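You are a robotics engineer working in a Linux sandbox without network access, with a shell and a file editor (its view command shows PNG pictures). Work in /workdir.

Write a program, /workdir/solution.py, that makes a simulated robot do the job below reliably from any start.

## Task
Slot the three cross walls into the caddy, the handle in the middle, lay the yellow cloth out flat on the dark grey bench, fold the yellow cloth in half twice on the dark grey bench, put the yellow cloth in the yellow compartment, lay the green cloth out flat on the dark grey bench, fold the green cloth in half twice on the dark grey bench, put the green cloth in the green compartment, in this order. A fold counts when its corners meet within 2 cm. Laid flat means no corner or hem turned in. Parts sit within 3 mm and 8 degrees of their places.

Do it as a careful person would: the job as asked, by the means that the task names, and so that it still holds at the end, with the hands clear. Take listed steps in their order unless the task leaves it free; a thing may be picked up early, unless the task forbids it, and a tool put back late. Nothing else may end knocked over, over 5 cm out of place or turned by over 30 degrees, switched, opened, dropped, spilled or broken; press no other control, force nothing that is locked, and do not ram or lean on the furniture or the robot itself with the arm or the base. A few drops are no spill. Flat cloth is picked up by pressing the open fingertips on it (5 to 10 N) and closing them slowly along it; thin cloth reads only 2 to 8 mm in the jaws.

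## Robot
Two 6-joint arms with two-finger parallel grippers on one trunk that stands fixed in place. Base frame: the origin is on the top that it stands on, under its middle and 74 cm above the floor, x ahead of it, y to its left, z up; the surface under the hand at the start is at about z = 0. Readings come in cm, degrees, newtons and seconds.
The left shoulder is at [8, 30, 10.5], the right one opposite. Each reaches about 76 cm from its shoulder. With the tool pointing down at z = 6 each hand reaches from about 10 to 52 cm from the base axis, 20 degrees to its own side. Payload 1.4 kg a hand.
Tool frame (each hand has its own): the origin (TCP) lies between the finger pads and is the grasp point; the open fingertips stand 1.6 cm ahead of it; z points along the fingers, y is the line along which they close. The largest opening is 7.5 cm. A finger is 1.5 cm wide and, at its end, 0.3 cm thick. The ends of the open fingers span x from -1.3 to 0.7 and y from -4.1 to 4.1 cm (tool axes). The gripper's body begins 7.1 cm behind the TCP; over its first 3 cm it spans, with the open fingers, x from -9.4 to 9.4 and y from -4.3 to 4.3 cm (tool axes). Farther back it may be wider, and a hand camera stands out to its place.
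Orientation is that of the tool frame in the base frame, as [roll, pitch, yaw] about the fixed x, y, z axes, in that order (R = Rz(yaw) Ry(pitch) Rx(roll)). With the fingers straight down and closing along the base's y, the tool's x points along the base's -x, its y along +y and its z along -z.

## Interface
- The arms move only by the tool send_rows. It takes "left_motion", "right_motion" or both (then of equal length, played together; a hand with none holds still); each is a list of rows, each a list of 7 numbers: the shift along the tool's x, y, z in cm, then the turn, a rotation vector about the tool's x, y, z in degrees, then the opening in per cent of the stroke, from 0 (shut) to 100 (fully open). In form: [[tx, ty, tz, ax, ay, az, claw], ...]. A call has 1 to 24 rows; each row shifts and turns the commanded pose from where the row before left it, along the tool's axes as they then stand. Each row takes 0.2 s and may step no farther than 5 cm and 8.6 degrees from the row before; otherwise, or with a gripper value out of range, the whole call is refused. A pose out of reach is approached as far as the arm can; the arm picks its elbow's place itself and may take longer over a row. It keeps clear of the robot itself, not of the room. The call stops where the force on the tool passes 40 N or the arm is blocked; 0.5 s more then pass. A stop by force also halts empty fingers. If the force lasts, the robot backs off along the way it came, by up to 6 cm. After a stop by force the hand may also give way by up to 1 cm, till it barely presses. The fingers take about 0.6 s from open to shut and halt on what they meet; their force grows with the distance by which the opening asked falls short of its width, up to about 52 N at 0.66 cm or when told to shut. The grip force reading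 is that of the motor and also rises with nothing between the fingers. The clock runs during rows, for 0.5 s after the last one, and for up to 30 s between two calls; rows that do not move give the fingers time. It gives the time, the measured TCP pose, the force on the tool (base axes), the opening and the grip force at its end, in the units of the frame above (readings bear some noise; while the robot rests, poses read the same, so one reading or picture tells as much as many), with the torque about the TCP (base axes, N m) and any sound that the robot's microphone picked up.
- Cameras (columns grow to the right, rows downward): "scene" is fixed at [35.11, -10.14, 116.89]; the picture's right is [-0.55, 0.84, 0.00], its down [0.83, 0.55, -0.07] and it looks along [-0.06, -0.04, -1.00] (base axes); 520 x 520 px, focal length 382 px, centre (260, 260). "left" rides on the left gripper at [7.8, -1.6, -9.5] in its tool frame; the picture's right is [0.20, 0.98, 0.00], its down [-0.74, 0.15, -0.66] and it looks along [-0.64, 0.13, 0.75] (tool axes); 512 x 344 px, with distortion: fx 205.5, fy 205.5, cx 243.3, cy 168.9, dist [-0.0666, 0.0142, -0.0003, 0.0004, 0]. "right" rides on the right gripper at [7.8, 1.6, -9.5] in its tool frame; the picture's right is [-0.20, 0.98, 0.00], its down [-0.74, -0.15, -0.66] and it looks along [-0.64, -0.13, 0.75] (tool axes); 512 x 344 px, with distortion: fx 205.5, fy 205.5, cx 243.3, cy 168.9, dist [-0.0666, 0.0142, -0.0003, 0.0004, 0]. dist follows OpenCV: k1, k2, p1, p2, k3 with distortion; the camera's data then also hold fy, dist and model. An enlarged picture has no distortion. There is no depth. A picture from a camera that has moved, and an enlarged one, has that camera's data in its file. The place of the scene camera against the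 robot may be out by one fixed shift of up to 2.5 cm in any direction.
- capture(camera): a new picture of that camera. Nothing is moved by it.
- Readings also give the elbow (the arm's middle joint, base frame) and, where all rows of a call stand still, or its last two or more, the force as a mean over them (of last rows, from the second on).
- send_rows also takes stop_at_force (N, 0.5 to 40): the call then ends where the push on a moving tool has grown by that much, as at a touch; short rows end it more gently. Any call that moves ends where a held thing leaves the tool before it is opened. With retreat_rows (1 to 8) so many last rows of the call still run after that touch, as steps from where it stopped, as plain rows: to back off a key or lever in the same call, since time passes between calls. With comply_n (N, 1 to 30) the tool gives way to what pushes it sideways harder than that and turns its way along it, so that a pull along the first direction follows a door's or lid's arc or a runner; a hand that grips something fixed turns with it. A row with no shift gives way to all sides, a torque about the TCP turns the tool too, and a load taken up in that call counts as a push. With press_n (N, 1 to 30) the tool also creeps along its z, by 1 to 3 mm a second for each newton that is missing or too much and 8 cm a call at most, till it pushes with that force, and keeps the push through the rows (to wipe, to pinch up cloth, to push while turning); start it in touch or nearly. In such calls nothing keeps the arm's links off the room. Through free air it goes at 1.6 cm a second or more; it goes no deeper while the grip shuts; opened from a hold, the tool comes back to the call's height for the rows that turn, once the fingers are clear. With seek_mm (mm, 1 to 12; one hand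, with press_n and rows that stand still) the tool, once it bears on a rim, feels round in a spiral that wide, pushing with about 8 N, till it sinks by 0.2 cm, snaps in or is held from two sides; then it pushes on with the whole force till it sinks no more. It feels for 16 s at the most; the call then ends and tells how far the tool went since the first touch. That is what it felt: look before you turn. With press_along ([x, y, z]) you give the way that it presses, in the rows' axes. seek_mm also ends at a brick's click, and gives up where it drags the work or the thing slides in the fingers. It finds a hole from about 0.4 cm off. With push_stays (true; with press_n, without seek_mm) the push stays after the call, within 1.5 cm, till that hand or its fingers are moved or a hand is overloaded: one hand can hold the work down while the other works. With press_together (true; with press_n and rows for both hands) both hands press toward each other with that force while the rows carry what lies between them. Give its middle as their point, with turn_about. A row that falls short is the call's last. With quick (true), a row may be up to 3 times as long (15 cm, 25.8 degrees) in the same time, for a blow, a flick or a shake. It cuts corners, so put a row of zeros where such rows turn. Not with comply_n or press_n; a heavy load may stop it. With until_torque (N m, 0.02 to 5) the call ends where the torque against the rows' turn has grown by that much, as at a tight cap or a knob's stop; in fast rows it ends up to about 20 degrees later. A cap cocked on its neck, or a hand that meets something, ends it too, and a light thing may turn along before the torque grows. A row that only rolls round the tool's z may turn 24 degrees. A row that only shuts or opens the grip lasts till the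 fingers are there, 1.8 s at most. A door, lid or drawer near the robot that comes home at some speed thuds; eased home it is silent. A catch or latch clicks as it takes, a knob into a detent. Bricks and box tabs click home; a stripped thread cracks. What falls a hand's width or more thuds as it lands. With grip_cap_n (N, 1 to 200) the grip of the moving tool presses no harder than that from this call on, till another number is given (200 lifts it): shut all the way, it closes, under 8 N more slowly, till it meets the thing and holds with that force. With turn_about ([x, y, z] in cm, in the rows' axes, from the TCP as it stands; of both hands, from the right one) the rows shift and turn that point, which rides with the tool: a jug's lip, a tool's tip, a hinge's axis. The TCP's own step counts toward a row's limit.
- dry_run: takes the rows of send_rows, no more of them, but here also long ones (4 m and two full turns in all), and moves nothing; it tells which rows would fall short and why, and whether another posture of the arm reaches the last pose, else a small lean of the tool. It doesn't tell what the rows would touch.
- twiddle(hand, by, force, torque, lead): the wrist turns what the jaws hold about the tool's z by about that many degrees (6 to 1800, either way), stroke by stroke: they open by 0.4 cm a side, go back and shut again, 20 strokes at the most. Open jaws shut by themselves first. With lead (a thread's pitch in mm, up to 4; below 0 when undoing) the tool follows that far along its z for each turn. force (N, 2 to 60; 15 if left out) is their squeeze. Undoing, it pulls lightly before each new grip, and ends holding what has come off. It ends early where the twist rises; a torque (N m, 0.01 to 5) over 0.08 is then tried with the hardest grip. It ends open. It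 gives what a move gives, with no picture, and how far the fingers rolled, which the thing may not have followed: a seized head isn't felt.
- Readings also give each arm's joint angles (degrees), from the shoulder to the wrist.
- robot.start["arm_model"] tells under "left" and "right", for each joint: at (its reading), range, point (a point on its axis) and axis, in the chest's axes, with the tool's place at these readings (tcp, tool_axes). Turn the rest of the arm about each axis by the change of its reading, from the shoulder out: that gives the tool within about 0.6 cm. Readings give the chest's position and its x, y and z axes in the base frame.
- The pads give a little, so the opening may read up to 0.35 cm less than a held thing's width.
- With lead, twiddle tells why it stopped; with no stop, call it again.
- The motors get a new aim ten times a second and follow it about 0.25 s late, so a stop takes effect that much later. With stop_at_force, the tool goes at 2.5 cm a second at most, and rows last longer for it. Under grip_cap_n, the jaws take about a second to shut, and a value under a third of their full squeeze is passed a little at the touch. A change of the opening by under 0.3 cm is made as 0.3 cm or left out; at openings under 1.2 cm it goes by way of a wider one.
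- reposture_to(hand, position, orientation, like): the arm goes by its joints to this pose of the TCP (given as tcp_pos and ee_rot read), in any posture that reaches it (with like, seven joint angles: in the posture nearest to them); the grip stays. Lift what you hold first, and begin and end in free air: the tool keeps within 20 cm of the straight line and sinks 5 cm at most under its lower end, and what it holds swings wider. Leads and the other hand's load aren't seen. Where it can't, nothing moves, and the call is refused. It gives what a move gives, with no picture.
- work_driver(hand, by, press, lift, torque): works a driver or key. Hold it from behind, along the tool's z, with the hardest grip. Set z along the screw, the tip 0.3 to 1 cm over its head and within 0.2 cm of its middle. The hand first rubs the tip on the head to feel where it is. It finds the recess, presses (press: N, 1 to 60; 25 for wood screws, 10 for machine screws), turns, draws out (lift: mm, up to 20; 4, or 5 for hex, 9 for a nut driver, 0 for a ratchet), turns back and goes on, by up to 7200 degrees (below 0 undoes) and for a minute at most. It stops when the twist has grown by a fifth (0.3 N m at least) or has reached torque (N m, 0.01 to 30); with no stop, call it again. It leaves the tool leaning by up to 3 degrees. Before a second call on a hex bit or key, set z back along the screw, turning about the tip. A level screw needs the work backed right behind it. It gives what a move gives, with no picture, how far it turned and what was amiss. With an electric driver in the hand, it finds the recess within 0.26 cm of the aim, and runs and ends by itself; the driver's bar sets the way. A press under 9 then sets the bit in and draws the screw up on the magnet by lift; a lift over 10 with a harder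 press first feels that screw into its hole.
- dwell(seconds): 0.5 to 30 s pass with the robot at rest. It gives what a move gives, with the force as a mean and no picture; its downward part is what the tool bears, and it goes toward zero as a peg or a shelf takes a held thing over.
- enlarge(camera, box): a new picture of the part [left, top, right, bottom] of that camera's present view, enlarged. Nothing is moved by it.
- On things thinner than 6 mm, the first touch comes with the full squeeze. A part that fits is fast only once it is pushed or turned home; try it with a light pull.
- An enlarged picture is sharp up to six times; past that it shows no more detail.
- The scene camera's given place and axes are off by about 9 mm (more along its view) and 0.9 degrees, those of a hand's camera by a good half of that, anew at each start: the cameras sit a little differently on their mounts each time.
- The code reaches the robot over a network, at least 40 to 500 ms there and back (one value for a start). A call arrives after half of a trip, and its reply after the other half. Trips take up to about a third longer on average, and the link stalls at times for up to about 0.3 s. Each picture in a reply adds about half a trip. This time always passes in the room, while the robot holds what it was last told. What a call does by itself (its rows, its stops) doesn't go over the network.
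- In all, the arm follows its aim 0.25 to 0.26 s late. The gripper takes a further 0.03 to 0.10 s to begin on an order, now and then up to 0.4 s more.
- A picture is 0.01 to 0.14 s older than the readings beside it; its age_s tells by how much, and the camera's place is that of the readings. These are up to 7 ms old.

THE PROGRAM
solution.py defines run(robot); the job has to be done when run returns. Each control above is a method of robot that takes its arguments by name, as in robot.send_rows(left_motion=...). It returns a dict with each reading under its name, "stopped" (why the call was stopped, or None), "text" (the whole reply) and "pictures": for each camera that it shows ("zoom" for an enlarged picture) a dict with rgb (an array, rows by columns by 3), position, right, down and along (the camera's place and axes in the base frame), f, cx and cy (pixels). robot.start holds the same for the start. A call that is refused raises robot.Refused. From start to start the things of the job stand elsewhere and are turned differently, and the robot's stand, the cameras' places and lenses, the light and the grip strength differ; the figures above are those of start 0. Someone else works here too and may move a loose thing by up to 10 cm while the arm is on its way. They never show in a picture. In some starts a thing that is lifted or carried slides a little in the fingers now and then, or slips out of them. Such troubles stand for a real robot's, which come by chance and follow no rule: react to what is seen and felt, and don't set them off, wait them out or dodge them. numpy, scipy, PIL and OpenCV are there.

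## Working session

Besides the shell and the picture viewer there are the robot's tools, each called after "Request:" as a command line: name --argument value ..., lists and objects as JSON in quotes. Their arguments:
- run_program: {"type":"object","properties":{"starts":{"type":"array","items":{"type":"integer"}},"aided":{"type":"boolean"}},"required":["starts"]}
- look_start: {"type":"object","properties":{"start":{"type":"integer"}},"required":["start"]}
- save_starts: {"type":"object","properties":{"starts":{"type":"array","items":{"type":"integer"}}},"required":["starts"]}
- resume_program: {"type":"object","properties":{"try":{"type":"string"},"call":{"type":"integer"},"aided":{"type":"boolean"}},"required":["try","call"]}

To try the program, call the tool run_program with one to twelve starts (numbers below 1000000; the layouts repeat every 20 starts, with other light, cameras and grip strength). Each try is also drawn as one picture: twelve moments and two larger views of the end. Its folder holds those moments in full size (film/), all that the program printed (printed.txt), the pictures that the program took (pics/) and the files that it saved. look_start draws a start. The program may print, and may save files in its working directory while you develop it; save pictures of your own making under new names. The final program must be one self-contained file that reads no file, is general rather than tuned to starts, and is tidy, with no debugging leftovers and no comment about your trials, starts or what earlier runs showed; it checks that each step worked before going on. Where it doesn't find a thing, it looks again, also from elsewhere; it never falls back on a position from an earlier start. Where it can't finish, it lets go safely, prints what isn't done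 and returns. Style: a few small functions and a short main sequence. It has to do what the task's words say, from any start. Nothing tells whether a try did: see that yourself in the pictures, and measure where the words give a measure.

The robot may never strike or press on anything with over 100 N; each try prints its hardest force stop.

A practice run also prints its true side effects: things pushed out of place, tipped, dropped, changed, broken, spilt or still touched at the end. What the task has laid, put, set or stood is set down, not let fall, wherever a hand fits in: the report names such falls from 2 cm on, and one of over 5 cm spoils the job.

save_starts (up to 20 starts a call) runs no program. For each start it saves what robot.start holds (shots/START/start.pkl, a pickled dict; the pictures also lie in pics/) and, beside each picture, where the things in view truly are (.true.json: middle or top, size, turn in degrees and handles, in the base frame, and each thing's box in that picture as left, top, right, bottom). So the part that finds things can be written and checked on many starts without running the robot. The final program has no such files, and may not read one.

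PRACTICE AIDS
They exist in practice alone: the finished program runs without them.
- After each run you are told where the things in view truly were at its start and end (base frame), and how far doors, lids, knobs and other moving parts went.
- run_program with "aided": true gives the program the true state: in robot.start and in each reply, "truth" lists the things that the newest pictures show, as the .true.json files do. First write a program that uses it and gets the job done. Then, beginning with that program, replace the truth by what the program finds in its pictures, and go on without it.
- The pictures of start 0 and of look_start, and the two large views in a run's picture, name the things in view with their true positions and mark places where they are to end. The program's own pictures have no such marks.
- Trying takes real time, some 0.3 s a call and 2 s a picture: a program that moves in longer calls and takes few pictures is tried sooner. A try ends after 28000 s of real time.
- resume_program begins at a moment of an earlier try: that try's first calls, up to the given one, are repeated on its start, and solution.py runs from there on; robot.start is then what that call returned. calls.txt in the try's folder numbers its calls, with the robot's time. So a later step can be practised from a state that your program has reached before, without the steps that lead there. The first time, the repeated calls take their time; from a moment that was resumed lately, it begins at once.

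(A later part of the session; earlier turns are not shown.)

```bash
cd /workdir; ls; ls src; wc -l src/*.py; cat src/g_walls.py
```

```text
__pycache__
an.py
an10.py
an11.py
an12.py
an13.py
an14.py
an15.py
an16.py
an17.py
an2.py
an20.py
an21.py
an22.py
an23.py
an24.py
an25.py
an26.py
an27.py
an28.py
an3.py
an4.py
an5.py
an6.py
an7.py
an8.py
an9.py
calfit.pkl
dev.py
e1.py
e10.py
e11.py
e12.py
e13.py
e14.py
e15.py
e16.py
e17.py
e18.py
e19.py
e2.py
e20.py
e21.py
e22.py
e23.py
e24.py
e25.py
e26.py
e27.py
e28.py
e29.py
e3.py
e30.py
e31.py
e32.py
e33.py
e34.py
e35.py
e36.py
e37.py
e38.py
e39.py
e4.py
e40.py
e41.py
e42.py
e43.py
e44.py
e45.py
e5.py
e50.py
e6.py
e7.py
e8.py
e9.py
ed.py
final.sh
geo.py
kin.py
last.sh
lg.sh
lib.py
lib0.py
lint.py
m1.png
m2.png
mk.sh
mock.py
mockc.py
mockf.py
mockr.py
mont.py
off.py
old
ov.sh
pics
pics.py
pk.py
runs
sh.sh
shots
solution.py
src
start0
t1.py
t10.py
t11.py
t12.py
t13.py
t14.py
t15.py
t16.py
t17.py
t18.py
t19.py
t2.py
t20.py
t21.py
t22.py
t23.py
t24.py
t25.py
t26.py
t27.py
t28.py
t29.py
t3.py
t30.py
t31.py
t32.py
t4.py
t5.py
t6.py
t7.py
t8.py
t9.py
tint102.png
tint142.png
tint154.png
v
x_lib.py
x_ridge.py
a_head.py
b_arm.py
c_view.py
d_fit.py
e_calibrate.py
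f_cell.py
g_walls.py
h_cloth.py
i_main.py
z_dev.py
   98 src/a_head.py
  238 src/b_arm.py
   95 src/c_view.py
  233 src/d_fit.py
   67 src/e_calibrate.py
  121 src/f_cell.py
  285 src/g_walls.py
  527 src/h_cloth.py
   49 src/i_main.py
  119 src/z_dev.py
 1832 total


# ---------------------------------------------------------------- the walls

HOVER, WALL_OPENING, WALL_WIDTHS = 4.6, 2.6, (.25, .7)
LENS_ROOM = 11.7  # the hand's camera keeps this far from the arm's base
BACK = -15.  # the hand keeps in front of this x, clear of the room's wall


def holds_wall(arm):
    return arm.opening == 0 and WALL_WIDTHS[0] < arm.width < WALL_WIDTHS[1]


def plan_grasp(cell, wall, goal):
    """The cost, the hand's pose on the wall and the turns of wall and goal, for the best grasp that suits both; or None."""
    arm, found = cell.right, []
    spots = [(0, 0, 3.7), (2, 0, 3.7)] if wall.high[:, 2].max() > 4 else [(0, 0, 1.8)]
    for spot, lean, *flips in itertools.product(spots, range(0, 46, 3), (0, 180), (0, 180)):
        grasp = np.array(spot), tool(0, lean)
        ends = [(body.origin, body.axes @ turn(flip * UP)) for body, flip in zip((wall, goal), flips)]
        poses = [carried(grasp, ORIGIN, end) for end in ends]
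        margin = min(arm.margin(*raised(pose, height)) for pose in poses for height in (0, HOVER + 1))
        lenses = [arm.eye.carried(ORIGIN, pose).origin for pose in poses]
        room = min(min(dist(lens, arm.base) - 9.8, cell.caddy.gap(lens) - 3) for lens in lenses)
        if margin > 4 and room > 0:
            found.append((lean + 30 * spot[0] + 10 * max(2 - room, 0) + max(18 - margin, 0), grasp, *flips))
    return min(found, key=lambda plan: plan[0], default=None)


def grip(arm, holder, pose, look_at, opening, widths):
    """Close the fingers at `pose` on a part of `holder`, corrected by what `look_at` makes of the hand's picture."""
    arm.move(*arm.route(*raised(pose, HOVER), 12, opening))
    pose = carried(pose, holder.pose, look_at(look(arm)).pose)
    arm.move(*arm.route(*raised(pose, 2.5), 0)[-2:], step=2)
    arm.move(pose, step=1.3)
    settle(arm, tries=1)
    log(arm, 'before grip')  # dev
    arm.move((None, None, 0), (None, None, 0), grip=1.5)
    log(arm, 'gripped')  # dev
    if not widths[0] < arm.width < widths[1]:
        arm.move((None, None, opening), ())
        raise Lost('the fingers missed')
    return pose


def watch_slot(cell, goal):
    """Bring the left camera to where it sees the slot from the side, and find the caddy in its picture."""
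    arm, corners = cell.left, np.r_[goal.corners(), goal.corners() + 7 * UP]
    arm.move(*arm.route(*viewpoint(arm, corners, lambda way: 2 * min(abs(way @ goal.axes[:, 1]), .7), clear=13), 13, 0))
    cell.watched = cell.caddy
    for points, off in ((None, .6), (np.r_[corners + 5 * X, corners - 5 * X], .15)):
        view = look(arm, points)
        cell.watched, share = fit(view, cell.watched, freedoms(view.origin, off * np.eye(3), 2 * off * np.eye(3)), cell.screens())
        note(f'   watch share {share:.2f} {cell.watched.origin - cell.caddy.origin} {turn_of(cell.watched.axes @ cell.caddy.axes.T)}')  # dev
        keep(view, [cell.watched], cell.screens())  # dev
    if share < SEEN:
        raise Lost('the caddy is not where it was')
    if max(map(dist, cell.watched.corners(), cell.caddy.corners())) > .7:
        cell.caddy = upright(cell.watched)


def tilted(wall, pivot, angle):
    return wall.carried((pivot, np.eye(3)), (pivot, turn(angle * wall.axes[:, 1])))


def sight_wall(cell, wall, caddy, doubt=1., guesses=None):
    """The wall, which is in or over the caddy, where the left camera shows it along its length and in height."""
    corners = np.r_[wall.corners() + max(doubt, 1) * UP, wall.corners() * [1, 1, 0]]
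    view = look(cell.left, np.r_[corners + 4 * X, corners - 4 * X])
    others = [wall.carried(caddy.pose, cell.watched.pose), *cell.screens()]
    fits = [fit(view, cell.watched, on_bench(cell.watched, off, off), others) for off in (.04, .4)]
    cell.watched = fits[fits[1][1] > 1.15 * fits[0][1]][0]
    keep(view, [cell.watched], others)  # dev
    view, pivot, (along, across, up) = view.carried(cell.watched.pose, caddy.pose), cell.right.pose[0], wall.axes.T
    ways = freedoms(pivot, [.6 * doubt * along, .03 * across, .4 * doubt * up], [2.5 * doubt * across, .2 * up])
    found, share = wall, 0.
    for i, guess in enumerate(guesses or [tilted(wall, pivot, angle * doubt) for angle in (0, -3, 3, -7, 7, -11, 11)]):
        if guesses or i < 3 or share < 1.5 * SEEN:
            found, share = max((found, share), fit(view, guess, ways, [caddy, *cell.screens()]), key=lambda each: each[1])
    note(f'   shares {fits[0][1]:.2f} {fits[1][1]:.2f} {share:.2f} moved {(found.origin - wall.origin) @ wall.axes} {turn_of(wall.axes.T @ found.axes)}')  # dev
    keep(view, [found], [caddy] + cell.screens())  # dev
    if share < SEEN:
        raise Lost('the wall is not to be seen')
    return found


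def in_plane(wall, goal):
    """The wall, put in the plane of its slot."""
    tip, axes = carried(wall.pose, goal.pose, ORIGIN)
    return wall.placed(*carried((tip * [1, 0, 1], turn(turn_of(axes) * Y)), ORIGIN, goal.pose))


def offset_of(wall, goal):
    """How far the wall's worse end is from its goal along its length, across it and in height."""
    return np.abs([(wall.point(end, 0, 0) - goal.point(end, 0, 0)) @ goal.axes for end in (-10, 10)]).max(0)


def level_wall(cell, wall, gripped):
    """Press a wall that has tilted in the fingers on a free part of the bench, till it sits level again."""
    def room(stand):
        return min(body.gap(stand.point(x, 0, 2)) for body in (cell.caddy, cell.rest) for x in range(-18, 13, 3))

    arm, level = cell.right, wall.placed(gripped.axes @ (wall.origin @ wall.axes), gripped.axes)
    stands = [level.placed(at(arm.base + 32 * heading(angle)), turn(angle * UP)) for angle in range(30, -31, -5)]
    stand = max(stands, key=lambda stand: min(room(stand), 6))
    pose = carried(ORIGIN, level.pose, stand.pose)
    note('  levelling', pose[0])  # dev
    arm.move(*arm.route(*raised(pose, 7), pose[0][2] + 11), step=2.5, spin=5)
    try:
        arm.move(pose, step=.7)
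        bear([arm], PRESS)
        log(arm, 'levelled')  # dev
        bear([arm], 0)
        arm.move(raised(pose, 3), step=1.5)
        return level
    except Slipped:
        arm.move((None, None, WALL_OPENING), (), grip=1.5)
        grip(arm, stand, carried(ORIGIN, gripped.pose, stand.pose), lambda view: cell.locate(view, stand, [cell.caddy, cell.rest]),
             WALL_OPENING, WALL_WIDTHS)
        return gripped


def align_wall(cell, wall, goal):
    """Bring the held wall right over its slot; gives the wall in the hand's axes and the caddy as the hand sees it."""
    arm = cell.right
    for attempt in range(5):
        caddy, pose = cell.locate(look(arm), cell.caddy, [wall.carried(ORIGIN, arm.pose)]), arm.pose
        if attempt == 1:
            wall = sight_wall(cell, wall.carried(ORIGIN, pose), caddy).carried(pose, ORIGIN)
        held, over = wall.carried(ORIGIN, pose), goal.placed(*raised(goal.carried(cell.caddy.pose, caddy.pose).pose, HOVER))
        note(f'  align off {offset_of(held, over)} true {true_wall(cell, goal)}')  # dev
        if attempt and (offset_of(held, over) < (.25, .2, .6)).all():
            break
        arm.move(carried(pose, held.pose, over.pose), step=1.5, spin=3)
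        settle(arm, within=.1, tries=2)
    return wall, caddy


def enter_slot(cell, wall, seat, caddy, drift, twist):
    """Lower the held wall slowly, swinging its ends across the mouths of their slots; tells whether both went in."""
    arm, across = cell.right, seat.axes[:, 1]
    tip, axes = carried(ORIGIN, wall.pose, seat.pose)
    twist, sway, count = PAR.get('entry', (3, 0, 14))  # dev
    swings = [(tip + height * UP + (sway * (-1) ** (i // 2) - drift) * across, turn(twist * (-1) ** i * UP) @ axes)
              for i, height in enumerate(np.linspace(3.9, 1.3, count))]
    arm.move(*swings, (tip + .9 * UP - drift * across, axes), step=.5, spin=2.5)
    log(arm, 'half down')  # dev
    if arm.pose[0][2] > tip[2] + 2.1:
        return False
    seen = sight_wall(cell, in_plane(wall.carried(ORIGIN, arm.pose), seat), caddy)
    note(f'  half off {offset_of(seen, seat)} {(seen.origin - seat.origin) @ seat.axes} true {true_wall(cell, seat)}')  # dev
    return offset_of(seen, seat)[2] < 2.1


def sink_wall(cell, wall, goal, caddy):
    """Let the wall sink in its slots; while one end stays up, shift it toward the other. Tells whether it is home."""
    arm, seat = cell.right, goal.carried(cell.caddy.pose, caddy.pose)
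    for _ in range(4):
        arm.move((None, None, WALL_OPENING), (), raised(carried(ORIGIN, wall.pose, seat.pose), .4), grip=1)
        with contextlib.suppress(Lost):  # this low, the camera may face nothing but the caddy's side
            caddy = cell.locate(look(arm), cell.caddy, [seat])
        seat = goal.carried(cell.caddy.pose, caddy.pose)
        perched = [tilted(seat.placed(seat.point(-.3 * end, 0, 0), seat.axes), seat.point(9 * end, 0, 0), 3.1 * end) for end in (-1, 1)]
        seen = sight_wall(cell, seat, caddy, .45, [seat, *perched, seat.placed(*raised(seat.pose, 1))])
        back, front = (seen.point(end, 0, 0)[2] - seat.origin[2] for end in (-9, 9))
        note(f'  sunk {back:.2f} {front:.2f} {(seen.origin - seat.origin) @ seat.axes} true {true_wall(cell, seat)}')  # dev
        if max(back, front) < .5:
            return True
        arm.move(raised(carried(ORIGIN, wall.pose, seat.pose), .4))
        arm.move((None, None, 0), (), grip=1.5)
        arm.move((arm.aim[0] + .8 * np.sign(back - front) * seat.axes[:, 0],), (), step=.2)
    return False


def seat_wall(cell, gripped, index, flip):
    """Bring a wall (given in the hand's axes, as it was gripped) home in its slot."""
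    watch_slot(cell, cell.slot(index))
    arm, goal, wall, drift = cell.right, cell.slot(index, flip), gripped, 0.
    tip, axes = carried(ORIGIN, wall.pose, goal.pose)
    arm.move(*arm.route(tip + (HOVER + 3) * UP, axes, tip[2] + 10), step=2.5, spin=5)
    if not holds_wall(arm):
        arm.move((tip + HOVER * UP, None, WALL_OPENING))
        if sink_wall(cell, wall, goal, cell.locate(look(arm), cell.caddy, [goal])):
            return
        arm.move((tip + (HOVER + 1) * UP,), step=1)
    for attempt in range(9):
        arm.move((), (), (), ())
        held = wall.carried(ORIGIN, arm.pose)
        wall = sight_wall(cell, held, cell.locate(look(arm), cell.caddy, [held]), 2.5).carried(arm.pose, ORIGIN)
        if np.linalg.norm(turn_of(gripped.axes.T @ wall.axes)) > 6.5:
            wall = level_wall(cell, wall, gripped)
            tip, axes = carried(ORIGIN, wall.pose, goal.pose)
            arm.move(*arm.route(tip + (HOVER + 3) * UP, axes, tip[2] + 10), step=2.5, spin=5)
            continue
        wall, caddy = align_wall(cell, wall, goal)
        seat = goal.carried(cell.caddy.pose, caddy.pose)
        if enter_slot(cell, wall, seat, caddy, drift, min(2 * attempt, 2.5)) and sink_wall(cell, wall, goal, caddy):
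            return
        held = wall.carried(ORIGIN, arm.pose)
        seat = goal.carried(cell.caddy.pose, cell.locate(look(arm), cell.caddy, [held]).pose)
        drift = np.clip(drift + .6 * (held.origin - seat.origin) @ seat.axes[:, 1], -.6, .6)
        note(f'  stuck drift {drift:.2f} true {true_wall(cell, goal)}')  # dev
        tip, axes = carried(ORIGIN, wall.pose, seat.pose)
        arm.move((tip + 2 * UP, axes), (tip + (HOVER + 1) * UP,), step=1)
    raise Trouble('a wall does not go down in its slot')


def choose_wall(cell, index):
    """The place in the rest of a wall for this slot, and the plan for it; an awkward rest is set straight first."""
    for attempt in range(2):
        plans = {place: plan for place in cell.waiting if bool(place) == bool(index)
                 if (plan := plan_grasp(cell, PLACES[place].placed(cell.rest.point(0, place, .5), cell.rest.axes), cell.slot(index)))}
        if plans:
            return min(plans.items(), key=lambda item: item[1][0])
        if attempt or not index:
            raise Trouble('no grasp suits both the rest and the slot')
        place = at([30, cell.caddy.origin[1] - 25])
        move_rest(cell, place, [angle for angle in range(0, 360, 20)
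                                if plan_grasp(cell, END_WALL.placed(place + .5 * UP, turn(angle * UP)), cell.slot(index))])


def take_wall(cell, index):
    """Lift a wall for this slot out of the rest; gives it in the hand's axes, and the turn that it is to have in the slot."""
    arm = cell.right
    place, (_, grasp, turned, flip) = choose_wall(cell, index)
    note(f'== slot {index} place {place} grasp {grasp[0]} lean {np.degrees(np.arcsin(grasp[1][0, 2])):.0f}')  # dev
    start = cell.rest.point(0, place, .5), cell.rest.axes @ turn(turned * UP)
    pose = grip(arm, cell.rest, carried(grasp, ORIGIN, start), lambda view: cell.locate(view, cell.rest, [cell.caddy]),
                WALL_OPENING, WALL_WIDTHS)
    arm.move(raised(pose, HOVER), step=1.5)
    cell.waiting.remove(place)
    cell.rest = rest_with(cell.waiting).placed(*cell.rest.pose)
    return PLACES[place].carried(grasp, ORIGIN), flip


def slot_wall(cell, index):
    """Take a wall from the rest and put it in this slot."""
    wall, flip = cell.persist(take_wall, index)
    cell.persist(seat_wall, wall, index, flip)
    cell.right.move(raised(cell.right.aim, 6), step=2)
    cell.slotted.append(index)
    note(f'  released {true_wall(cell, cell.slot(index))}')  # dev


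def lens_room(arm, pose):
    """How far the hand's camera is from the arm's base at this pose."""
    return dist(arm.eye.carried(ORIGIN, pose).origin, arm.base)


def move_rest(cell, place, angles=range(0, 360, 15)):
    """Carry the rest, by one of its rails, to this place and one of these angles."""
    arm, rest, found = cell.right, cell.rest, []
    for rail, yaw, lean, goal in itertools.product((-4.8, 4.8), (-90, 90), (0, 10, 20), [turn(a * UP) for a in angles]):
        grasp = np.array([rail, 0, .75]), tool(yaw, lean)
        poses = [carried(grasp, ORIGIN, end) for end in (rest.pose, (place, goal))]
        margin = min(arm.margin(*pose) for pose in poses)
        room = sum(min(dist(pose[0], arm.base), 20) / 2 + 3 * min(lens_room(arm, pose) - LENS_ROOM, 0) for pose in poses)
        rolls = [arm.attitude(*pose)[2] for pose in poses]
        back = min(tip[0] - abs(axes[0]) @ [9.4, 4.3, 0] for tip, axes in poses)
        found.append((min(margin, 6) + room + 3 * min(back - BACK, 0) - lean / 10 - np.ptp(rolls) / 90, len(found), *poses))
    _, _, start, end = max(found)
    note(f'== move rest {start[0]} {arm.attitude(*start)} -> {end[0]} {arm.attitude(*end)}')  # dev
    pose = grip(arm, rest, start, lambda view: cell.locate(view, rest, [cell.caddy]), 3.6, (1.2, 2))
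    try:
        lift, *stops = arm.route(*raised(end, 1), 2.6)
        arm.move(lift, *[(tip + max(LENS_ROOM - lens_room(arm, (tip, axes)), 0) * unit(at(tip - arm.base)), axes)
                         for tip, axes, *_ in stops], step=2, spin=4)
        arm.move(raised(end, -.1), step=.8)
    finally:
        cell.rest = upright(rest.carried(start, arm.pose))
        with contextlib.suppress(Stopped):
            arm.move((at(arm.aim[0], end[0][2] - .1),), step=2)
        arm.move((None, None, 3.6), (None, None, 3.6), (at(arm.aim[0], 6.7),), step=2, grip=1)
        cell.rest = upright(cell.locate(look(arm), cell.rest, [cell.caddy]))
    if dist(cell.rest.origin, place) > 2.5 or min(abs(wrap(bearing(cell.rest.axes[:, 0]) - angle)) for angle in angles) > 15:
        raise Lost('the wall rest did not get to its place')


def park_rest(cell):
    """Clear the bench for folding: the empty rest goes behind the right arm."""
    cell.persist(move_rest, at(cell.right.base - [16, 10.7, 0]))


def return_rest(cell):
    cell.persist(move_rest, at(cell.home.origin), [bearing(cell.home.axes[:, 0])])
```

```bash
cd /workdir; diff old/src21/g_walls.py src/g_walls.py; tail -40 runs/087_start310/log.txt | cut -c1-250
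```

```text
5a6
> LENS_ROOM = 11.7  # the hand's camera keeps this far from the arm's base
104c105,106
<     pose = carried(ORIGIN, level.pose, max(stands, key=lambda stand: min(room(stand), 6)).pose)
---
>     stand = max(stands, key=lambda stand: min(room(stand), 6))
>     pose = carried(ORIGIN, level.pose, stand.pose)
107,111c109,120
<     arm.move(pose, step=.7)
<     bear([arm], PRESS)
<     log(arm, 'levelled')  # dev
<     bear([arm], 0)
<     return level
---
>     try:
>         arm.move(pose, step=.7)
>         bear([arm], PRESS)
>         log(arm, 'levelled')  # dev
>         bear([arm], 0)
>         arm.move(raised(pose, 3), step=1.5)
>         return level
>     except Slipped:
>         arm.move((None, None, WALL_OPENING), (), grip=1.5)
>         grip(arm, stand, carried(ORIGIN, gripped.pose, stand.pose), lambda view: cell.locate(view, stand, [cell.caddy, cell.rest]),
>              WALL_OPENING, WALL_WIDTHS)
>         return gripped
131c140
<     """Lower the held wall, swaying it across the slot's mouth; tells whether both its ends went in."""
---
>     """Lower the held wall slowly, swinging its ends across the mouths of their slots; tells whether both went in."""
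134,138c143,146
<     arm.move((tip + 2 * UP - drift * across, axes), step=.5)
<     log(arm, 'mouth')  # dev
<     sways = (1.9, 1, 1), (1.8, -1, -1), (1.7, 1, -1), (1.6, -1, 1), (1.3, 0, 0), (.9, 0, 0)
<     arm.move(*[(tip + height * UP + (.45 * sway - drift) * across, turn(twist * swing * UP) @ axes)
<                for height, sway, swing in sways], step=.4)
---
>     twist, sway, count = PAR.get('entry', (3, 0, 14))  # dev
>     swings = [(tip + height * UP + (sway * (-1) ** (i // 2) - drift) * across, turn(twist * (-1) ** i * UP) @ axes)
>               for i, height in enumerate(np.linspace(3.9, 1.3, count))]
>     arm.move(*swings, (tip + .9 * UP - drift * across, axes), step=.5, spin=2.5)
147c155
< def sink_wall(cell, wall, goal, seat):
---
> def sink_wall(cell, wall, goal, caddy):
149c157
<     arm = cell.right
---
>     arm, seat = cell.right, goal.carried(cell.caddy.pose, caddy.pose)
152c160,161
<         caddy = cell.locate(look(arm), cell.caddy, [seat])
---
>         with contextlib.suppress(Lost):  # this low, the camera may face nothing but the caddy's side
>             caddy = cell.locate(look(arm), cell.caddy, [seat])
174c183
<         if sink_wall(cell, wall, goal, goal.carried(cell.caddy.pose, cell.locate(look(arm), cell.caddy, [goal]).pose)):
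---
>         if sink_wall(cell, wall, goal, cell.locate(look(arm), cell.caddy, [goal])):
188c197
<         if enter_slot(cell, wall, seat, caddy, drift, min(2 * attempt, 2.5)) and sink_wall(cell, wall, goal, seat):
---
>         if enter_slot(cell, wall, seat, caddy, drift, min(2 * attempt, 2.5)) and sink_wall(cell, wall, goal, caddy):
235a245,249
> def lens_room(arm, pose):
>     """How far the hand's camera is from the arm's base at this pose."""
>     return dist(arm.eye.carried(ORIGIN, pose).origin, arm.base)
> 
> 
243c257
<         room = min(min(dist(pose[0], arm.base) - 6, dist(arm.eye.carried(ORIGIN, pose).origin, arm.base)) for pose in poses)
---
>         room = sum(min(dist(pose[0], arm.base), 20) / 2 + 3 * min(lens_room(arm, pose) - LENS_ROOM, 0) for pose in poses)
246c260
<         found.append((min(margin, 6) + min(room, 14) + 3 * min(back - BACK, 0) - lean / 10 - np.ptp(rolls) / 90, len(found), *poses))
---
>         found.append((min(margin, 6) + room + 3 * min(back - BACK, 0) - lean / 10 - np.ptp(rolls) / 90, len(found), *poses))
251c265,267
<         arm.move(*arm.route(*raised(end, 1), 2.6), step=2, spin=4)
---
>         lift, *stops = arm.route(*raised(end, 1), 2.6)
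>         arm.move(lift, *[(tip + max(LENS_ROOM - lens_room(arm, (tip, axes)), 0) * unit(at(tip - arm.base)), axes)
>                          for tip, axes, *_ in stops], step=2, spin=4)
255c271,273
<         arm.move((at(arm.aim[0], end[0][2] - .1),), (None, None, 3.6), (None, None, 3.6), (at(arm.aim[0], 6.7),), step=2, grip=1)
---
>         with contextlib.suppress(Stopped):
>             arm.move((at(arm.aim[0], end[0][2] - .1),), step=2)
>         arm.move((None, None, 3.6), (None, None, 3.6), (at(arm.aim[0], 6.7),), step=2, grip=1)
   locate share 0.70 moved [-0.41  0.11  0.25] [ 0.12 -0.1  -1.85]
   shares 0.63 0.63 0.67 moved [ 0.12 -0.   -0.08] [ 0.    0.05 -0.01]
  align off [0.21 0.15 0.64] true [-0.19  0.05  4.05] yaw 1 tilt 1 z [4.4, 8.2] caddy [25.7, 5.6] 88.0
   locate share 0.68 moved [-0.26  0.11  0.27] [ 0.16 -0.22 -1.82]
  align off [0.12 0.02 0.22] true [-0.1   0.35  4.75] yaw 1 tilt 0 z [5.2, 8.8] caddy [25.7, 5.6] 88.0
  half down r t=257.8 c=162 real=329 tip=[44.68  5.46  3.92] d=[ 0.04 -0.16  0.22] dR=[-0.  0.  0.] F=[-3.2 -1.6 -1.9] w=0.41
   shares 0.51 0.57 0.70 moved [-0.07 -0.    0.23] [-0.    2.28  0.03]
  half off [0.24 0.01 1.75] [-0.23 -0.    1.35] true [ 0.01 -0.27  1.25] yaw 0 tilt 2 z [1.4, 5.7] caddy [25.7, 5.7] 89.0
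TRIAL 1 (3, 0, 14) True | [-0.1   0.35  4.75] yaw 1 tilt 0 z [5.2, 8.8] caddy [25.7, 5.6] 88.0 | [ 0.01 -0.27  1.25] yaw 0 tilt 2 z [1.4, 5.7] caddy [25.7, 5.7] 89.0
   locate share 0.71 moved [-0.26  0.01  0.13] [ 0.07 -0.12 -1.57]
   shares 0.54 0.65 0.72 moved [-0.12  0.    0.08] [ 0.    2.11 -0.04]
  levelling [ 38.55 -32.9    1.9 ]
  levelled r t=273.2 c=171 real=350 tip=[ 39.18 -33.16   1.86] d=[ 0.63 -0.26 -0.04] dR=[-0.6 -1.3 -0.3] F=[ 0.7 -0.3  5.9] w=0.41
   locate share 0.64 moved [0.08 0.73 0.44] [ 0.1  -0.21 -1.35]
   shares 0.65 0.64 0.65 moved [ 0.19  0.01 -0.03] [ 0.    3.12 -0.11]
   locate share 0.64 moved [0.1  0.72 0.45] [ 0.08 -0.2  -1.33]
  align off [0.07 0.63 2.06] true [-0.3   0.02  5.95] yaw 2 tilt 4 z [5.8, 10.7] caddy [25.7, 5.7] 89.0
   locate share 0.70 moved [-0.21  0.1   0.27] [ 0.1  -0.18 -1.56]
   shares 0.61 0.61 0.67 moved [-0.2   0.01  0.06] [ 0.    0.16 -0.07]
  align off [0.41 0.22 0.43] true [0.1  0.33 4.95] yaw 0 tilt 1 z [5.4, 9.0] caddy [25.7, 5.7] 89.0
   locate share 0.72 moved [-0.33  0.11  0.16] [ 0.07  0.01 -1.56]
  align off [0.02 0.21 0.4 ] true [ 0.1  -0.07  4.95] yaw 0 tilt 0 z [5.5, 9.0] caddy [25.7, 5.7] 89.0
   STOP 191 stopped in row 3 (right hand): the held thing left the tool; the commanded pose is now the measured one
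TROUBLE Traceback (most recent call last):
  File "solution.py", line 1869, in main
    trials(cell,1,[VARS[i] for _ in range(2) for i in rng.permutation(3)])
    ~~~~~~^^^^^^^^^^^^^^^^^^^^^^^^^^^^^^^^^^^^^^^^^^^^^^^^^^^^^^^^^^^^^^^^
  File "solution.py", line 1849, in trials
    wall, caddy = align_wall(cell, wall, goal)
                  ~~~~~~~~~~^^^^^^^^^^^^^^^^^^
  File "solution.py", line 987, in align_wall
    settle(arm, within=.1, tries=2)
    ~~~~~~^^^^^^^^^^^^^^^^^^^^^^^^^
  File "solution.py", line 336, in settle
    send(rows)
    ~~~~^^^^^^
  File "solution.py", line 289, in send
    raise (Slipped if 'left the tool' in why else Stopped)(why)
<run_path>.Slipped: stopped in row 3 (right hand): the held thing left the tool; the commanded pose is now the measured one
```

```bash
cd /workdir; cat src/a_head.py src/b_arm.py src/c_view.py
```

```text
"""Slot the cross walls into the caddy, then fold both cloths twice and put each in its compartment.

Lengths are in cm and angles in degrees, in the robot's base frame.
"""
import contextlib
import copy
import itertools

import cv2
import numpy as np
from scipy import ndimage, optimize
from scipy.spatial.transform import Rotation

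X, Y, UP = np.eye(3)


class Trouble(Exception):
    """A step that cannot be done or did not work."""


class Stopped(Trouble):
    """A move that the robot cut short."""


class Lost(Trouble):
    """A thing that is not where it was thought to be."""


class Slipped(Stopped):
    """A held thing left the fingers."""


def unit(v):
    return np.asarray(v, float) / max(np.linalg.norm(v), 1e-9)


def heading(deg):
    return np.array([np.cos(np.radians(deg)), np.sin(np.radians(deg)), 0.])


def bearing(v):
    return np.degrees(np.arctan2(v[1], v[0]))


def wrap(deg, period=360):
    return (deg + period / 2) % period - period / 2


def at(p, z=0.):
    return np.array([p[0], p[1], z], float)


def dist(p, q):
    return float(np.hypot(p[0] - q[0], p[1] - q[1]))


def turn(vector):
    return Rotation.from_rotvec(vector, degrees=True).as_matrix()


def turn_of(matrix):
    return Rotation.from_matrix(matrix).as_rotvec(degrees=True)


def tool(yaw, lean=0.):
    """Tool axes with the fingers leaning by `lean` toward `yaw`, the camera behind them."""
    c, s = np.cos(np.radians(lean)), np.sin(np.radians(lean))
    ahead = heading(yaw)
    return np.column_stack([-c * ahead - s * UP, np.cross(UP, ahead), s * ahead - c * UP])


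ORIGIN = np.zeros(3), np.eye(3)


def carried(pose, start, end):
    """Where a pose (point, axes) gets to when it rides along from pose `start` to pose `end`."""
    twist = end[1] @ start[1].T
    return end[0] + twist @ (pose[0] - start[0]), twist @ pose[1]


def raised(pose, by):
    return pose[0] + by * UP, pose[1]


class Placed:
    """Something with an `origin` and `axes`."""

    @property
    def pose(self):
        return self.origin, self.axes

    def placed(self, origin, axes):
        other = copy.copy(self)
        other.origin, other.axes = np.array(origin, float), axes
        return other

    def carried(self, start, end):
        return self.placed(*carried(self.pose, start, end))


# ---------------------------------------------------------------- arms

LINKS = np.array([26.4, 25.22, 7.4])
SHOULDER, HAND, HAND_OFFSET, TIP, STROKE, ELBOW_BEND = 2., 16.63, 4.4, 1.6, 7.5, 13.77
JOINT_LOW = np.array([-145, -88, ELBOW_BEND, -88, -88, -118])
JOINT_HIGH = np.array([145, 118, 175, 88, 88, 118])
GIVE = np.array([.41, .41, .41, 3.3, 3.3, 3.3])  # degrees that a joint yields to 1 N cm per degree
SAG = np.array([[0, 0, 0], [.13, .08, .03], [0, .06, .02], [0, 0, .25], [0, 0, 0], [0, 0, 0]])


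def link_angles(q):
    return np.radians([q[1], q[1] + q[2] - ELBOW_BEND, q[1] + q[2] + q[3]])


def forward(base, q):
    """The fingertip point and tool axes at these joint angles."""
    angles = link_angles(q)
    wrist = base + (SHOULDER + LINKS @ np.sin(angles)) * heading(q[0]) + LINKS @ np.cos(angles) * UP
    axes = turn(q[0] * UP) @ Rotation.from_euler('YXZ', [q[1] + q[2] + q[3], -q[4], q[5]], degrees=True).as_matrix()
    return wrist + axes @ [HAND_OFFSET, 0, HAND + TIP], axes


def inverse(base, tip, axes):
    """The joint angles for a pose; a point too far away gives a straight elbow."""
    upper, fore, link = LINKS
    z, wrist = axes[:, 2], tip - axes @ [HAND_OFFSET, 0, HAND + TIP] - base
    out = unit(at(wrist))
    pitch = np.arctan2(z @ out, z[2]) % (2 * np.pi)
    a, b = wrist @ out - SHOULDER - link * np.sin(pitch), wrist[2] - link * np.cos(pitch)
    elbow = np.arccos(np.clip((a * a + b * b - upper ** 2 - fore ** 2) / (2 * upper * fore), -1, 1))
    shoulder = np.arctan2(a, b) - np.arctan2(fore * np.sin(elbow), upper + fore * np.cos(elbow))
    x = np.cos(pitch) * out - np.sin(pitch) * UP
    q = np.degrees([np.arctan2(out[1], out[0]), shoulder, elbow, pitch - shoulder - elbow,
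                    np.arcsin(z[1] * out[0] - z[0] * out[1]), np.arctan2(-axes[:, 1] @ x, axes[:, 0] @ x)])
    return q + [0, 0, ELBOW_BEND, -ELBOW_BEND, 0, 0]


def trailing(q, side):
    """How far each joint stays behind its command: by its load, and by its friction in the way it turns."""
    reach = LINKS @ np.sin(link_angles(q))
    return (np.array([.12 * side, -.13 - .006 * reach, -.04, 0, .007 * q[4], .14 * side]),
            np.array([.33, .1 + .029 * reach, .92, .95, .95, .82]))


class Arm:
    """One arm. A pose is (fingertip point, tool axes) as it truly is, once `error` has been measured."""

    def __init__(self, robot, name):
        self.robot, self.name, self.reply = robot, name, robot.start
        self.side = 1 if name == 'left' else -1
        self.base = np.array([6., 30. * self.side, 10.5])
        self.error = np.zeros(15)  # joint offsets, shift of the base, shift and turn of the camera
        self.opening, self.push = self.width, 0.  # push: the force with which it is to bear down
        self.other = None
        self.eye = View(robot.start['pictures'][name]).carried(self.reading, ORIGIN)
        self.anchor()

    def read(self, what):
        return np.array(self.reply[f'{self.name}_{what}'])

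    @property
    def width(self):
        return float(self.read('gripper_width'))

    @property
    def reading(self):
        axes = Rotation.from_euler('xyz', self.read('ee_rot'), degrees=True).as_matrix()
        return self.read('tcp_pos') + TIP * axes[:, 2], axes

    @property
    def pose(self):
        return self.true(self.reading)

    def true(self, reading):
        q = inverse(self.base, *reading)
        return forward(self.base + self.error[6:9], q + self.error[:6] + SAG @ np.sin(link_angles(q)))

    def joints(self, tip, axes):
        """What the joints read at a true pose."""
        q = inverse(self.base + self.error[6:9], tip, axes)
        return q - self.error[:6] - SAG @ np.sin(link_angles(q))

    def margin(self, tip, axes):
        """Degrees left to the nearest joint limit."""
        q = self.joints(tip, axes)
        return min((q - JOINT_LOW).min(), (JOINT_HIGH - q).min(), q[2] - ELBOW_BEND - 10)

    def anchor(self):
        """Make the commanded pose a known one: the present pose."""
        tip, axes = self.command = self.reading
        self.aim, self.lead, self.push = self.pose, np.zeros(6), 0.
        try:
            self.reply = self.robot.reposture_to(
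                hand=self.name, position=(tip - TIP * axes[:, 2]).tolist(),
                orientation=Rotation.from_matrix(axes).as_euler('xyz', degrees=True).tolist())
        except self.robot.Refused:
            pass

    def attitude(self, tip, axes):
        """The tool's lean outward, lean sideways and roll, as seen from the arm's base."""
        local = turn([0, -180, 0]) @ turn(-bearing(tip - self.base) * UP) @ axes
        return Rotation.from_matrix(local).as_euler('YXZ', degrees=True) * [-1, 1, 1]

    def reaching(self, tip, attitude):
        """The pose with this attitude, leant farther out and rolled back where the joints need it."""
        out, side, roll = attitude
        while out < 80:
            axes = turn(bearing(tip - self.base) * UP) @ Rotation.from_euler(
                'YXZ', [180 - out, side, roll], degrees=True).as_matrix()
            q = self.joints(tip, axes)
            if abs(q[5]) > JOINT_HIGH[5] - 2 and abs(roll) > 1:
                roll -= np.sign(roll)
            elif q[3] > JOINT_HIGH[3] - 2 or q[2] < ELBOW_BEND + 12:
                out += .5
            elif self.margin(tip, axes) > 1.9:
                return tip, axes
            else:
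                break
        raise Trouble(f'the {self.name} hand cannot reach {tip.round(1)}')

    def between(self, start, end, count):
        """Poses and openings along the straight line between two stops."""
        a, b = self.attitude(*start[:2]), self.attitude(*end[:2])
        return [(*self.reaching(start[0] + t * (end[0] - start[0]), a + t * (b - a)), start[2] + t * (end[2] - start[2]))
                for t in np.arange(1, count + 1) / count]

    def row(self, q):
        """The row that takes the commanded pose to these joint readings."""
        (p, a), (r, b) = self.command, forward(self.base, np.clip(q, JOINT_LOW + .5, JOINT_HIGH - .5))
        self.command = r, b
        shift = a.T @ (r - TIP * b[:, 2] - p + TIP * a[:, 2])
        return [*shift.round(5).tolist(), *turn_of(a.T @ b).round(5).tolist(), float(np.clip(100 * self.opening / STROKE, 0, 100))]

    def rows(self, poses):
        """Rows through the poses; each joint is led by its dead band in the way it turns."""
        rows, last = [], self.joints(*self.aim)
        for tip, axes, self.opening in poses:
            q = self.joints(tip, axes)
            load, band = trailing(q, self.side)
            self.lead = self.lead + np.clip(np.clip(self.lead + 8 * (q - last), -band, band) - self.lead, -1, 1)
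            rise = np.array([forward(self.base, q + step)[0][2] - forward(self.base, q - step)[0][2] for step in np.eye(6) / 2])
            rows.append(self.row(q + load + self.lead - self.push * GIVE * rise))
            last, self.aim = q, (tip, axes)
        return rows

    def move(self, *stops, **how):
        drive({self: stops}, **how)

    def lift(self):
        """Raise the hand clear of the bench; if the other arm is in the way, draw back from it first."""
        for away in (0, 8):
            self.anchor()
            tip = self.aim[0] + away * (unit(at(self.aim[0] - self.other.base)) + UP / 4)
            with contextlib.suppress(Trouble, self.robot.Refused):
                return self.move((tip,), (at(tip, max(tip[2], 12)),), step=1.5)

    def route(self, tip, axes, height, opening=None):
        """Stops that lead up to `height`, round the arm's base and down to the pose."""
        start = self.aim[0]
        ends = np.array([[dist(p, self.base), bearing(p - self.base), *self.attitude(p, a)]
                         for p, a in (self.aim, (tip, axes))])
        stops = [(at(start, max(start[2], height)),)]
        for t in np.linspace(0, 1, max(4, int(np.ptp(ends[:, 1]) / 20)))[1:]:
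            radius, angle, *attitude = ends[0] + t * (ends[1] - ends[0])
            z = max(height, start[2] + t * (tip[2] - start[2]))
            stops.append((*self.reaching(at(self.base + radius * heading(angle), z), attitude), opening))
        return stops + [(tip, axes)]


def send(rows, grip_cap_n=200, **options):
    """Play rows for one arm or both; a stop leaves the commanded poses unknown, so they are set anew."""
    arms, idle = list(rows), next(iter(rows)).other
    for i in range(0, len(rows[arms[0]]), 24):
        reply = arms[0].robot.send_rows(**{a.name + '_motion': rows[a][i:i + 24] for a in arms}, grip_cap_n=grip_cap_n, **options)
        for arm in arms:
            arm.reply = reply
        if reply['stopped'] or 'out of reach' in reply['text']:
            arrived = not reply['stopped'] and all(len(rows[a]) <= i + 24 and np.linalg.norm(a.pose[0] - a.aim[0]) < 1.5 for a in arms)
            for arm in arms:
                arm.opening = rows[arm][-1 if arrived else i][6] * STROKE / 100
                arm.anchor()
            if arrived:
                return
            if idle.push:
                idle.reply, force = reply, idle.push
                idle.anchor()
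                bear([idle], force)
            why = str(reply['stopped'] or 'a pose was out of reach')
            raise (Slipped if 'left the tool' in why else Stopped)(why)


def drive(plans, step=3.4, spin=6., grip=2.5, **options):
    """Move arms together through stops (tip, axes, opening); None keeps what was before."""
    paths = {arm: [(*arm.aim, arm.opening)] for arm in plans}
    for stops in itertools.zip_longest(*plans.values(), fillvalue=()):
        ends = {arm: tuple(old if new is None else new for old, new in zip(paths[arm][-1], (*stop, None, None, None)))
                for arm, stop in zip(plans, stops)}
        count = 1
        while True:
            legs = {arm: arm.between(paths[arm][-1], ends[arm], count) for arm in plans}
            need = max(max(np.linalg.norm(b[0] - a[0]) / step, np.linalg.norm(turn_of(a[1].T @ b[1])) / spin,
                           abs(b[2] - a[2]) / grip)
                       for arm in plans for a, b in zip(paths[arm][-1:] + legs[arm], legs[arm]))
            if need <= 1.001 or count > 150:
                break
            count = int(np.ceil(count * need - .001))
        for arm in plans:
            paths[arm] += legs[arm]
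    send({arm: arm.rows(paths[arm][1:]) for arm in plans}, **options)


def bear(arms, force):
    """Let the hands, which touch the bench, bear straight down with this force."""
    rows = {arm: [] for arm in arms}
    for arm in arms:
        for arm.push in np.linspace(arm.push, force, 5)[1:]:
            rows[arm] += arm.rows([(*arm.aim, arm.opening)])
    send(rows)


def settle(*arms, within=.15, tries=3):
    """Work the arms, in free air, up to the poses they were aimed at."""
    for _ in range(tries):
        rows = {}
        for arm in arms:
            off, twist = arm.aim[0] - arm.pose[0], turn_of(arm.aim[1] @ arm.pose[1].T)
            if np.linalg.norm(off) < within and np.linalg.norm(twist) < 4 * within:
                continue
            goal, now, start = arm.joints(*arm.aim), arm.joints(*arm.pose), inverse(arm.base, *arm.command)
            load, band = trailing(goal, arm.side)
            lag, way = start - now - load, np.sign(goal - now)
            arm.lead = np.where(abs(goal - now) > .12, way * np.clip(way * lag, band, 2.2 * band), .5 * lag)
            rows[arm] = [arm.row(start + t * (goal + load + arm.lead - start)) for t in (.5, 1, 1)]
        if not rows:
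            return
        send(rows)


# ---------------------------------------------------------------- cameras


class View(Placed):
    """A picture and its camera."""

    def __init__(self, picture):
        self.rgb = np.ascontiguousarray(picture['rgb'], np.uint8)
        self.origin = np.array(picture['position'], float)
        self.axes = Rotation.from_matrix(np.column_stack([picture[k] for k in ('right', 'down', 'along')])).as_matrix()
        self.focal = np.array([picture['f'], picture.get('fy', picture['f'])], float)
        self.centre = np.array([picture['cx'], picture['cy']], float) - .5
        self.lens = np.array(picture.get('dist', np.zeros(5)), float)
        self.size = np.array(self.rgb.shape[1::-1])

    def bend(self, q):
        """Lens distortion of normalised picture points."""
        k1, k2, p1, p2, k3 = self.lens
        x, y = q[..., 0], q[..., 1]
        r = np.minimum(x * x + y * y, 4)
        return np.stack([x * k + 2 * p1 * x * y + p2 * (r + 2 * x * x), y * k + p1 * (r + 2 * y * y) + 2 * p2 * x * y], -1)

    def pixels(self, points):
        local = (np.asarray(points) - self.origin) @ self.axes
        return self.centre + self.focal * self.bend(local[..., :2] / np.maximum(local[..., 2:], 1e-3))

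    def rays(self, pixels):
        goal = q = (np.asarray(pixels) - self.centre) / self.focal
        for _ in range(12):
            q = q + goal - self.bend(q)
        return np.concatenate([q, np.ones_like(q[..., :1])], -1) @ self.axes.T

    def holds(self, pixels, border=1):
        return ((pixels >= border) & (pixels <= self.size - 1 - border)).all(-1)

    def sample(self, points, image=None):
        """The colours (or the values of `image`) seen at a two-dimensional array of points."""
        pixels = np.clip(self.pixels(points), -9, 9999).astype(np.float32)
        return cv2.remap(self.rgb if image is None else image, pixels[..., 0], pixels[..., 1], cv2.INTER_LINEAR)


def true_eye(arm):
    """The hand's camera as it truly sits on the tool."""
    return arm.eye.carried(ORIGIN, (arm.error[9:12], turn(arm.error[12:])))


def reading_of(arm, view):
    """What the arm read when its camera took this picture."""
    return carried(ORIGIN, arm.eye.pose, view.pose)


def mounted(arm, view):
    """A hand camera's picture, with the camera where it truly was."""
    return view.placed(*true_eye(arm).carried(ORIGIN, arm.true(reading_of(arm, view))).pose)


def capture(robot, camera):
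    return View(robot.capture(camera=camera)['pictures'][camera])


def enlarge(robot, camera, view, points):
    """A new picture of the part of `view` that holds the points."""
    pixels = view.pixels(points).reshape(-1, 2)
    half = np.clip((np.ptp(pixels, axis=0) / view.size).max() / 2, 1 / 12, 1 / 2) * view.size
    middle = np.clip((pixels.min(0) + pixels.max(0)) / 2, half, view.size - half)
    box = [int(round(v)) for v in (*(middle - half), *(middle + half))]
    return View(robot.enlarge(camera=camera, box=box)['pictures']['zoom'])


def look(arm, points=None):
    """A new picture from the hand, enlarged round the points."""
    if points is None:
        return mounted(arm, capture(arm.robot, arm.name))
    eye = true_eye(arm).carried(ORIGIN, arm.pose)
    return enlarge(arm.robot, arm.name, eye, points).carried(arm.eye.carried(ORIGIN, arm.reading).pose, eye.pose)


def viewpoint(arm, points, merit, leans=(10, 25, 40), clear=0.):
    """A pose on the arm's own side from which its camera shows the points, along a line of sight of high `merit`."""
    middle, found = points.mean(0), []
    for radius, angle, height in itertools.product(range(20, 51, 5), range(-110, 111, 10), (11, 18)):
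        tip = at(arm.base + radius * heading(angle), height)
        if tip[1] * arm.side < 11 or dist(tip, (0, 0)) < 22 or min(dist(tip, p) for p in points) < clear:
            continue
        for lean, skew in itertools.product(leans, (-50, -25, 0, 25, 50)):
            pose = tip, tool(bearing(middle - tip) + skew, lean)
            view = arm.eye.carried(ORIGIN, pose)
            pixels, way = view.pixels(points), middle - view.origin
            shown = view.holds(pixels, 10) & (pixels[:, 1] < np.clip(abs(pixels[:, 0] - view.centre[0]) + 90, 125, 230))
            if dist(view.origin, arm.base) > 13:
                found.append((shown.mean() + merit(unit(way)) - np.linalg.norm(way) / 100, len(found), pose))
    return next(pose for _, _, pose in sorted(found, reverse=True) if arm.margin(*pose) > 6)
```

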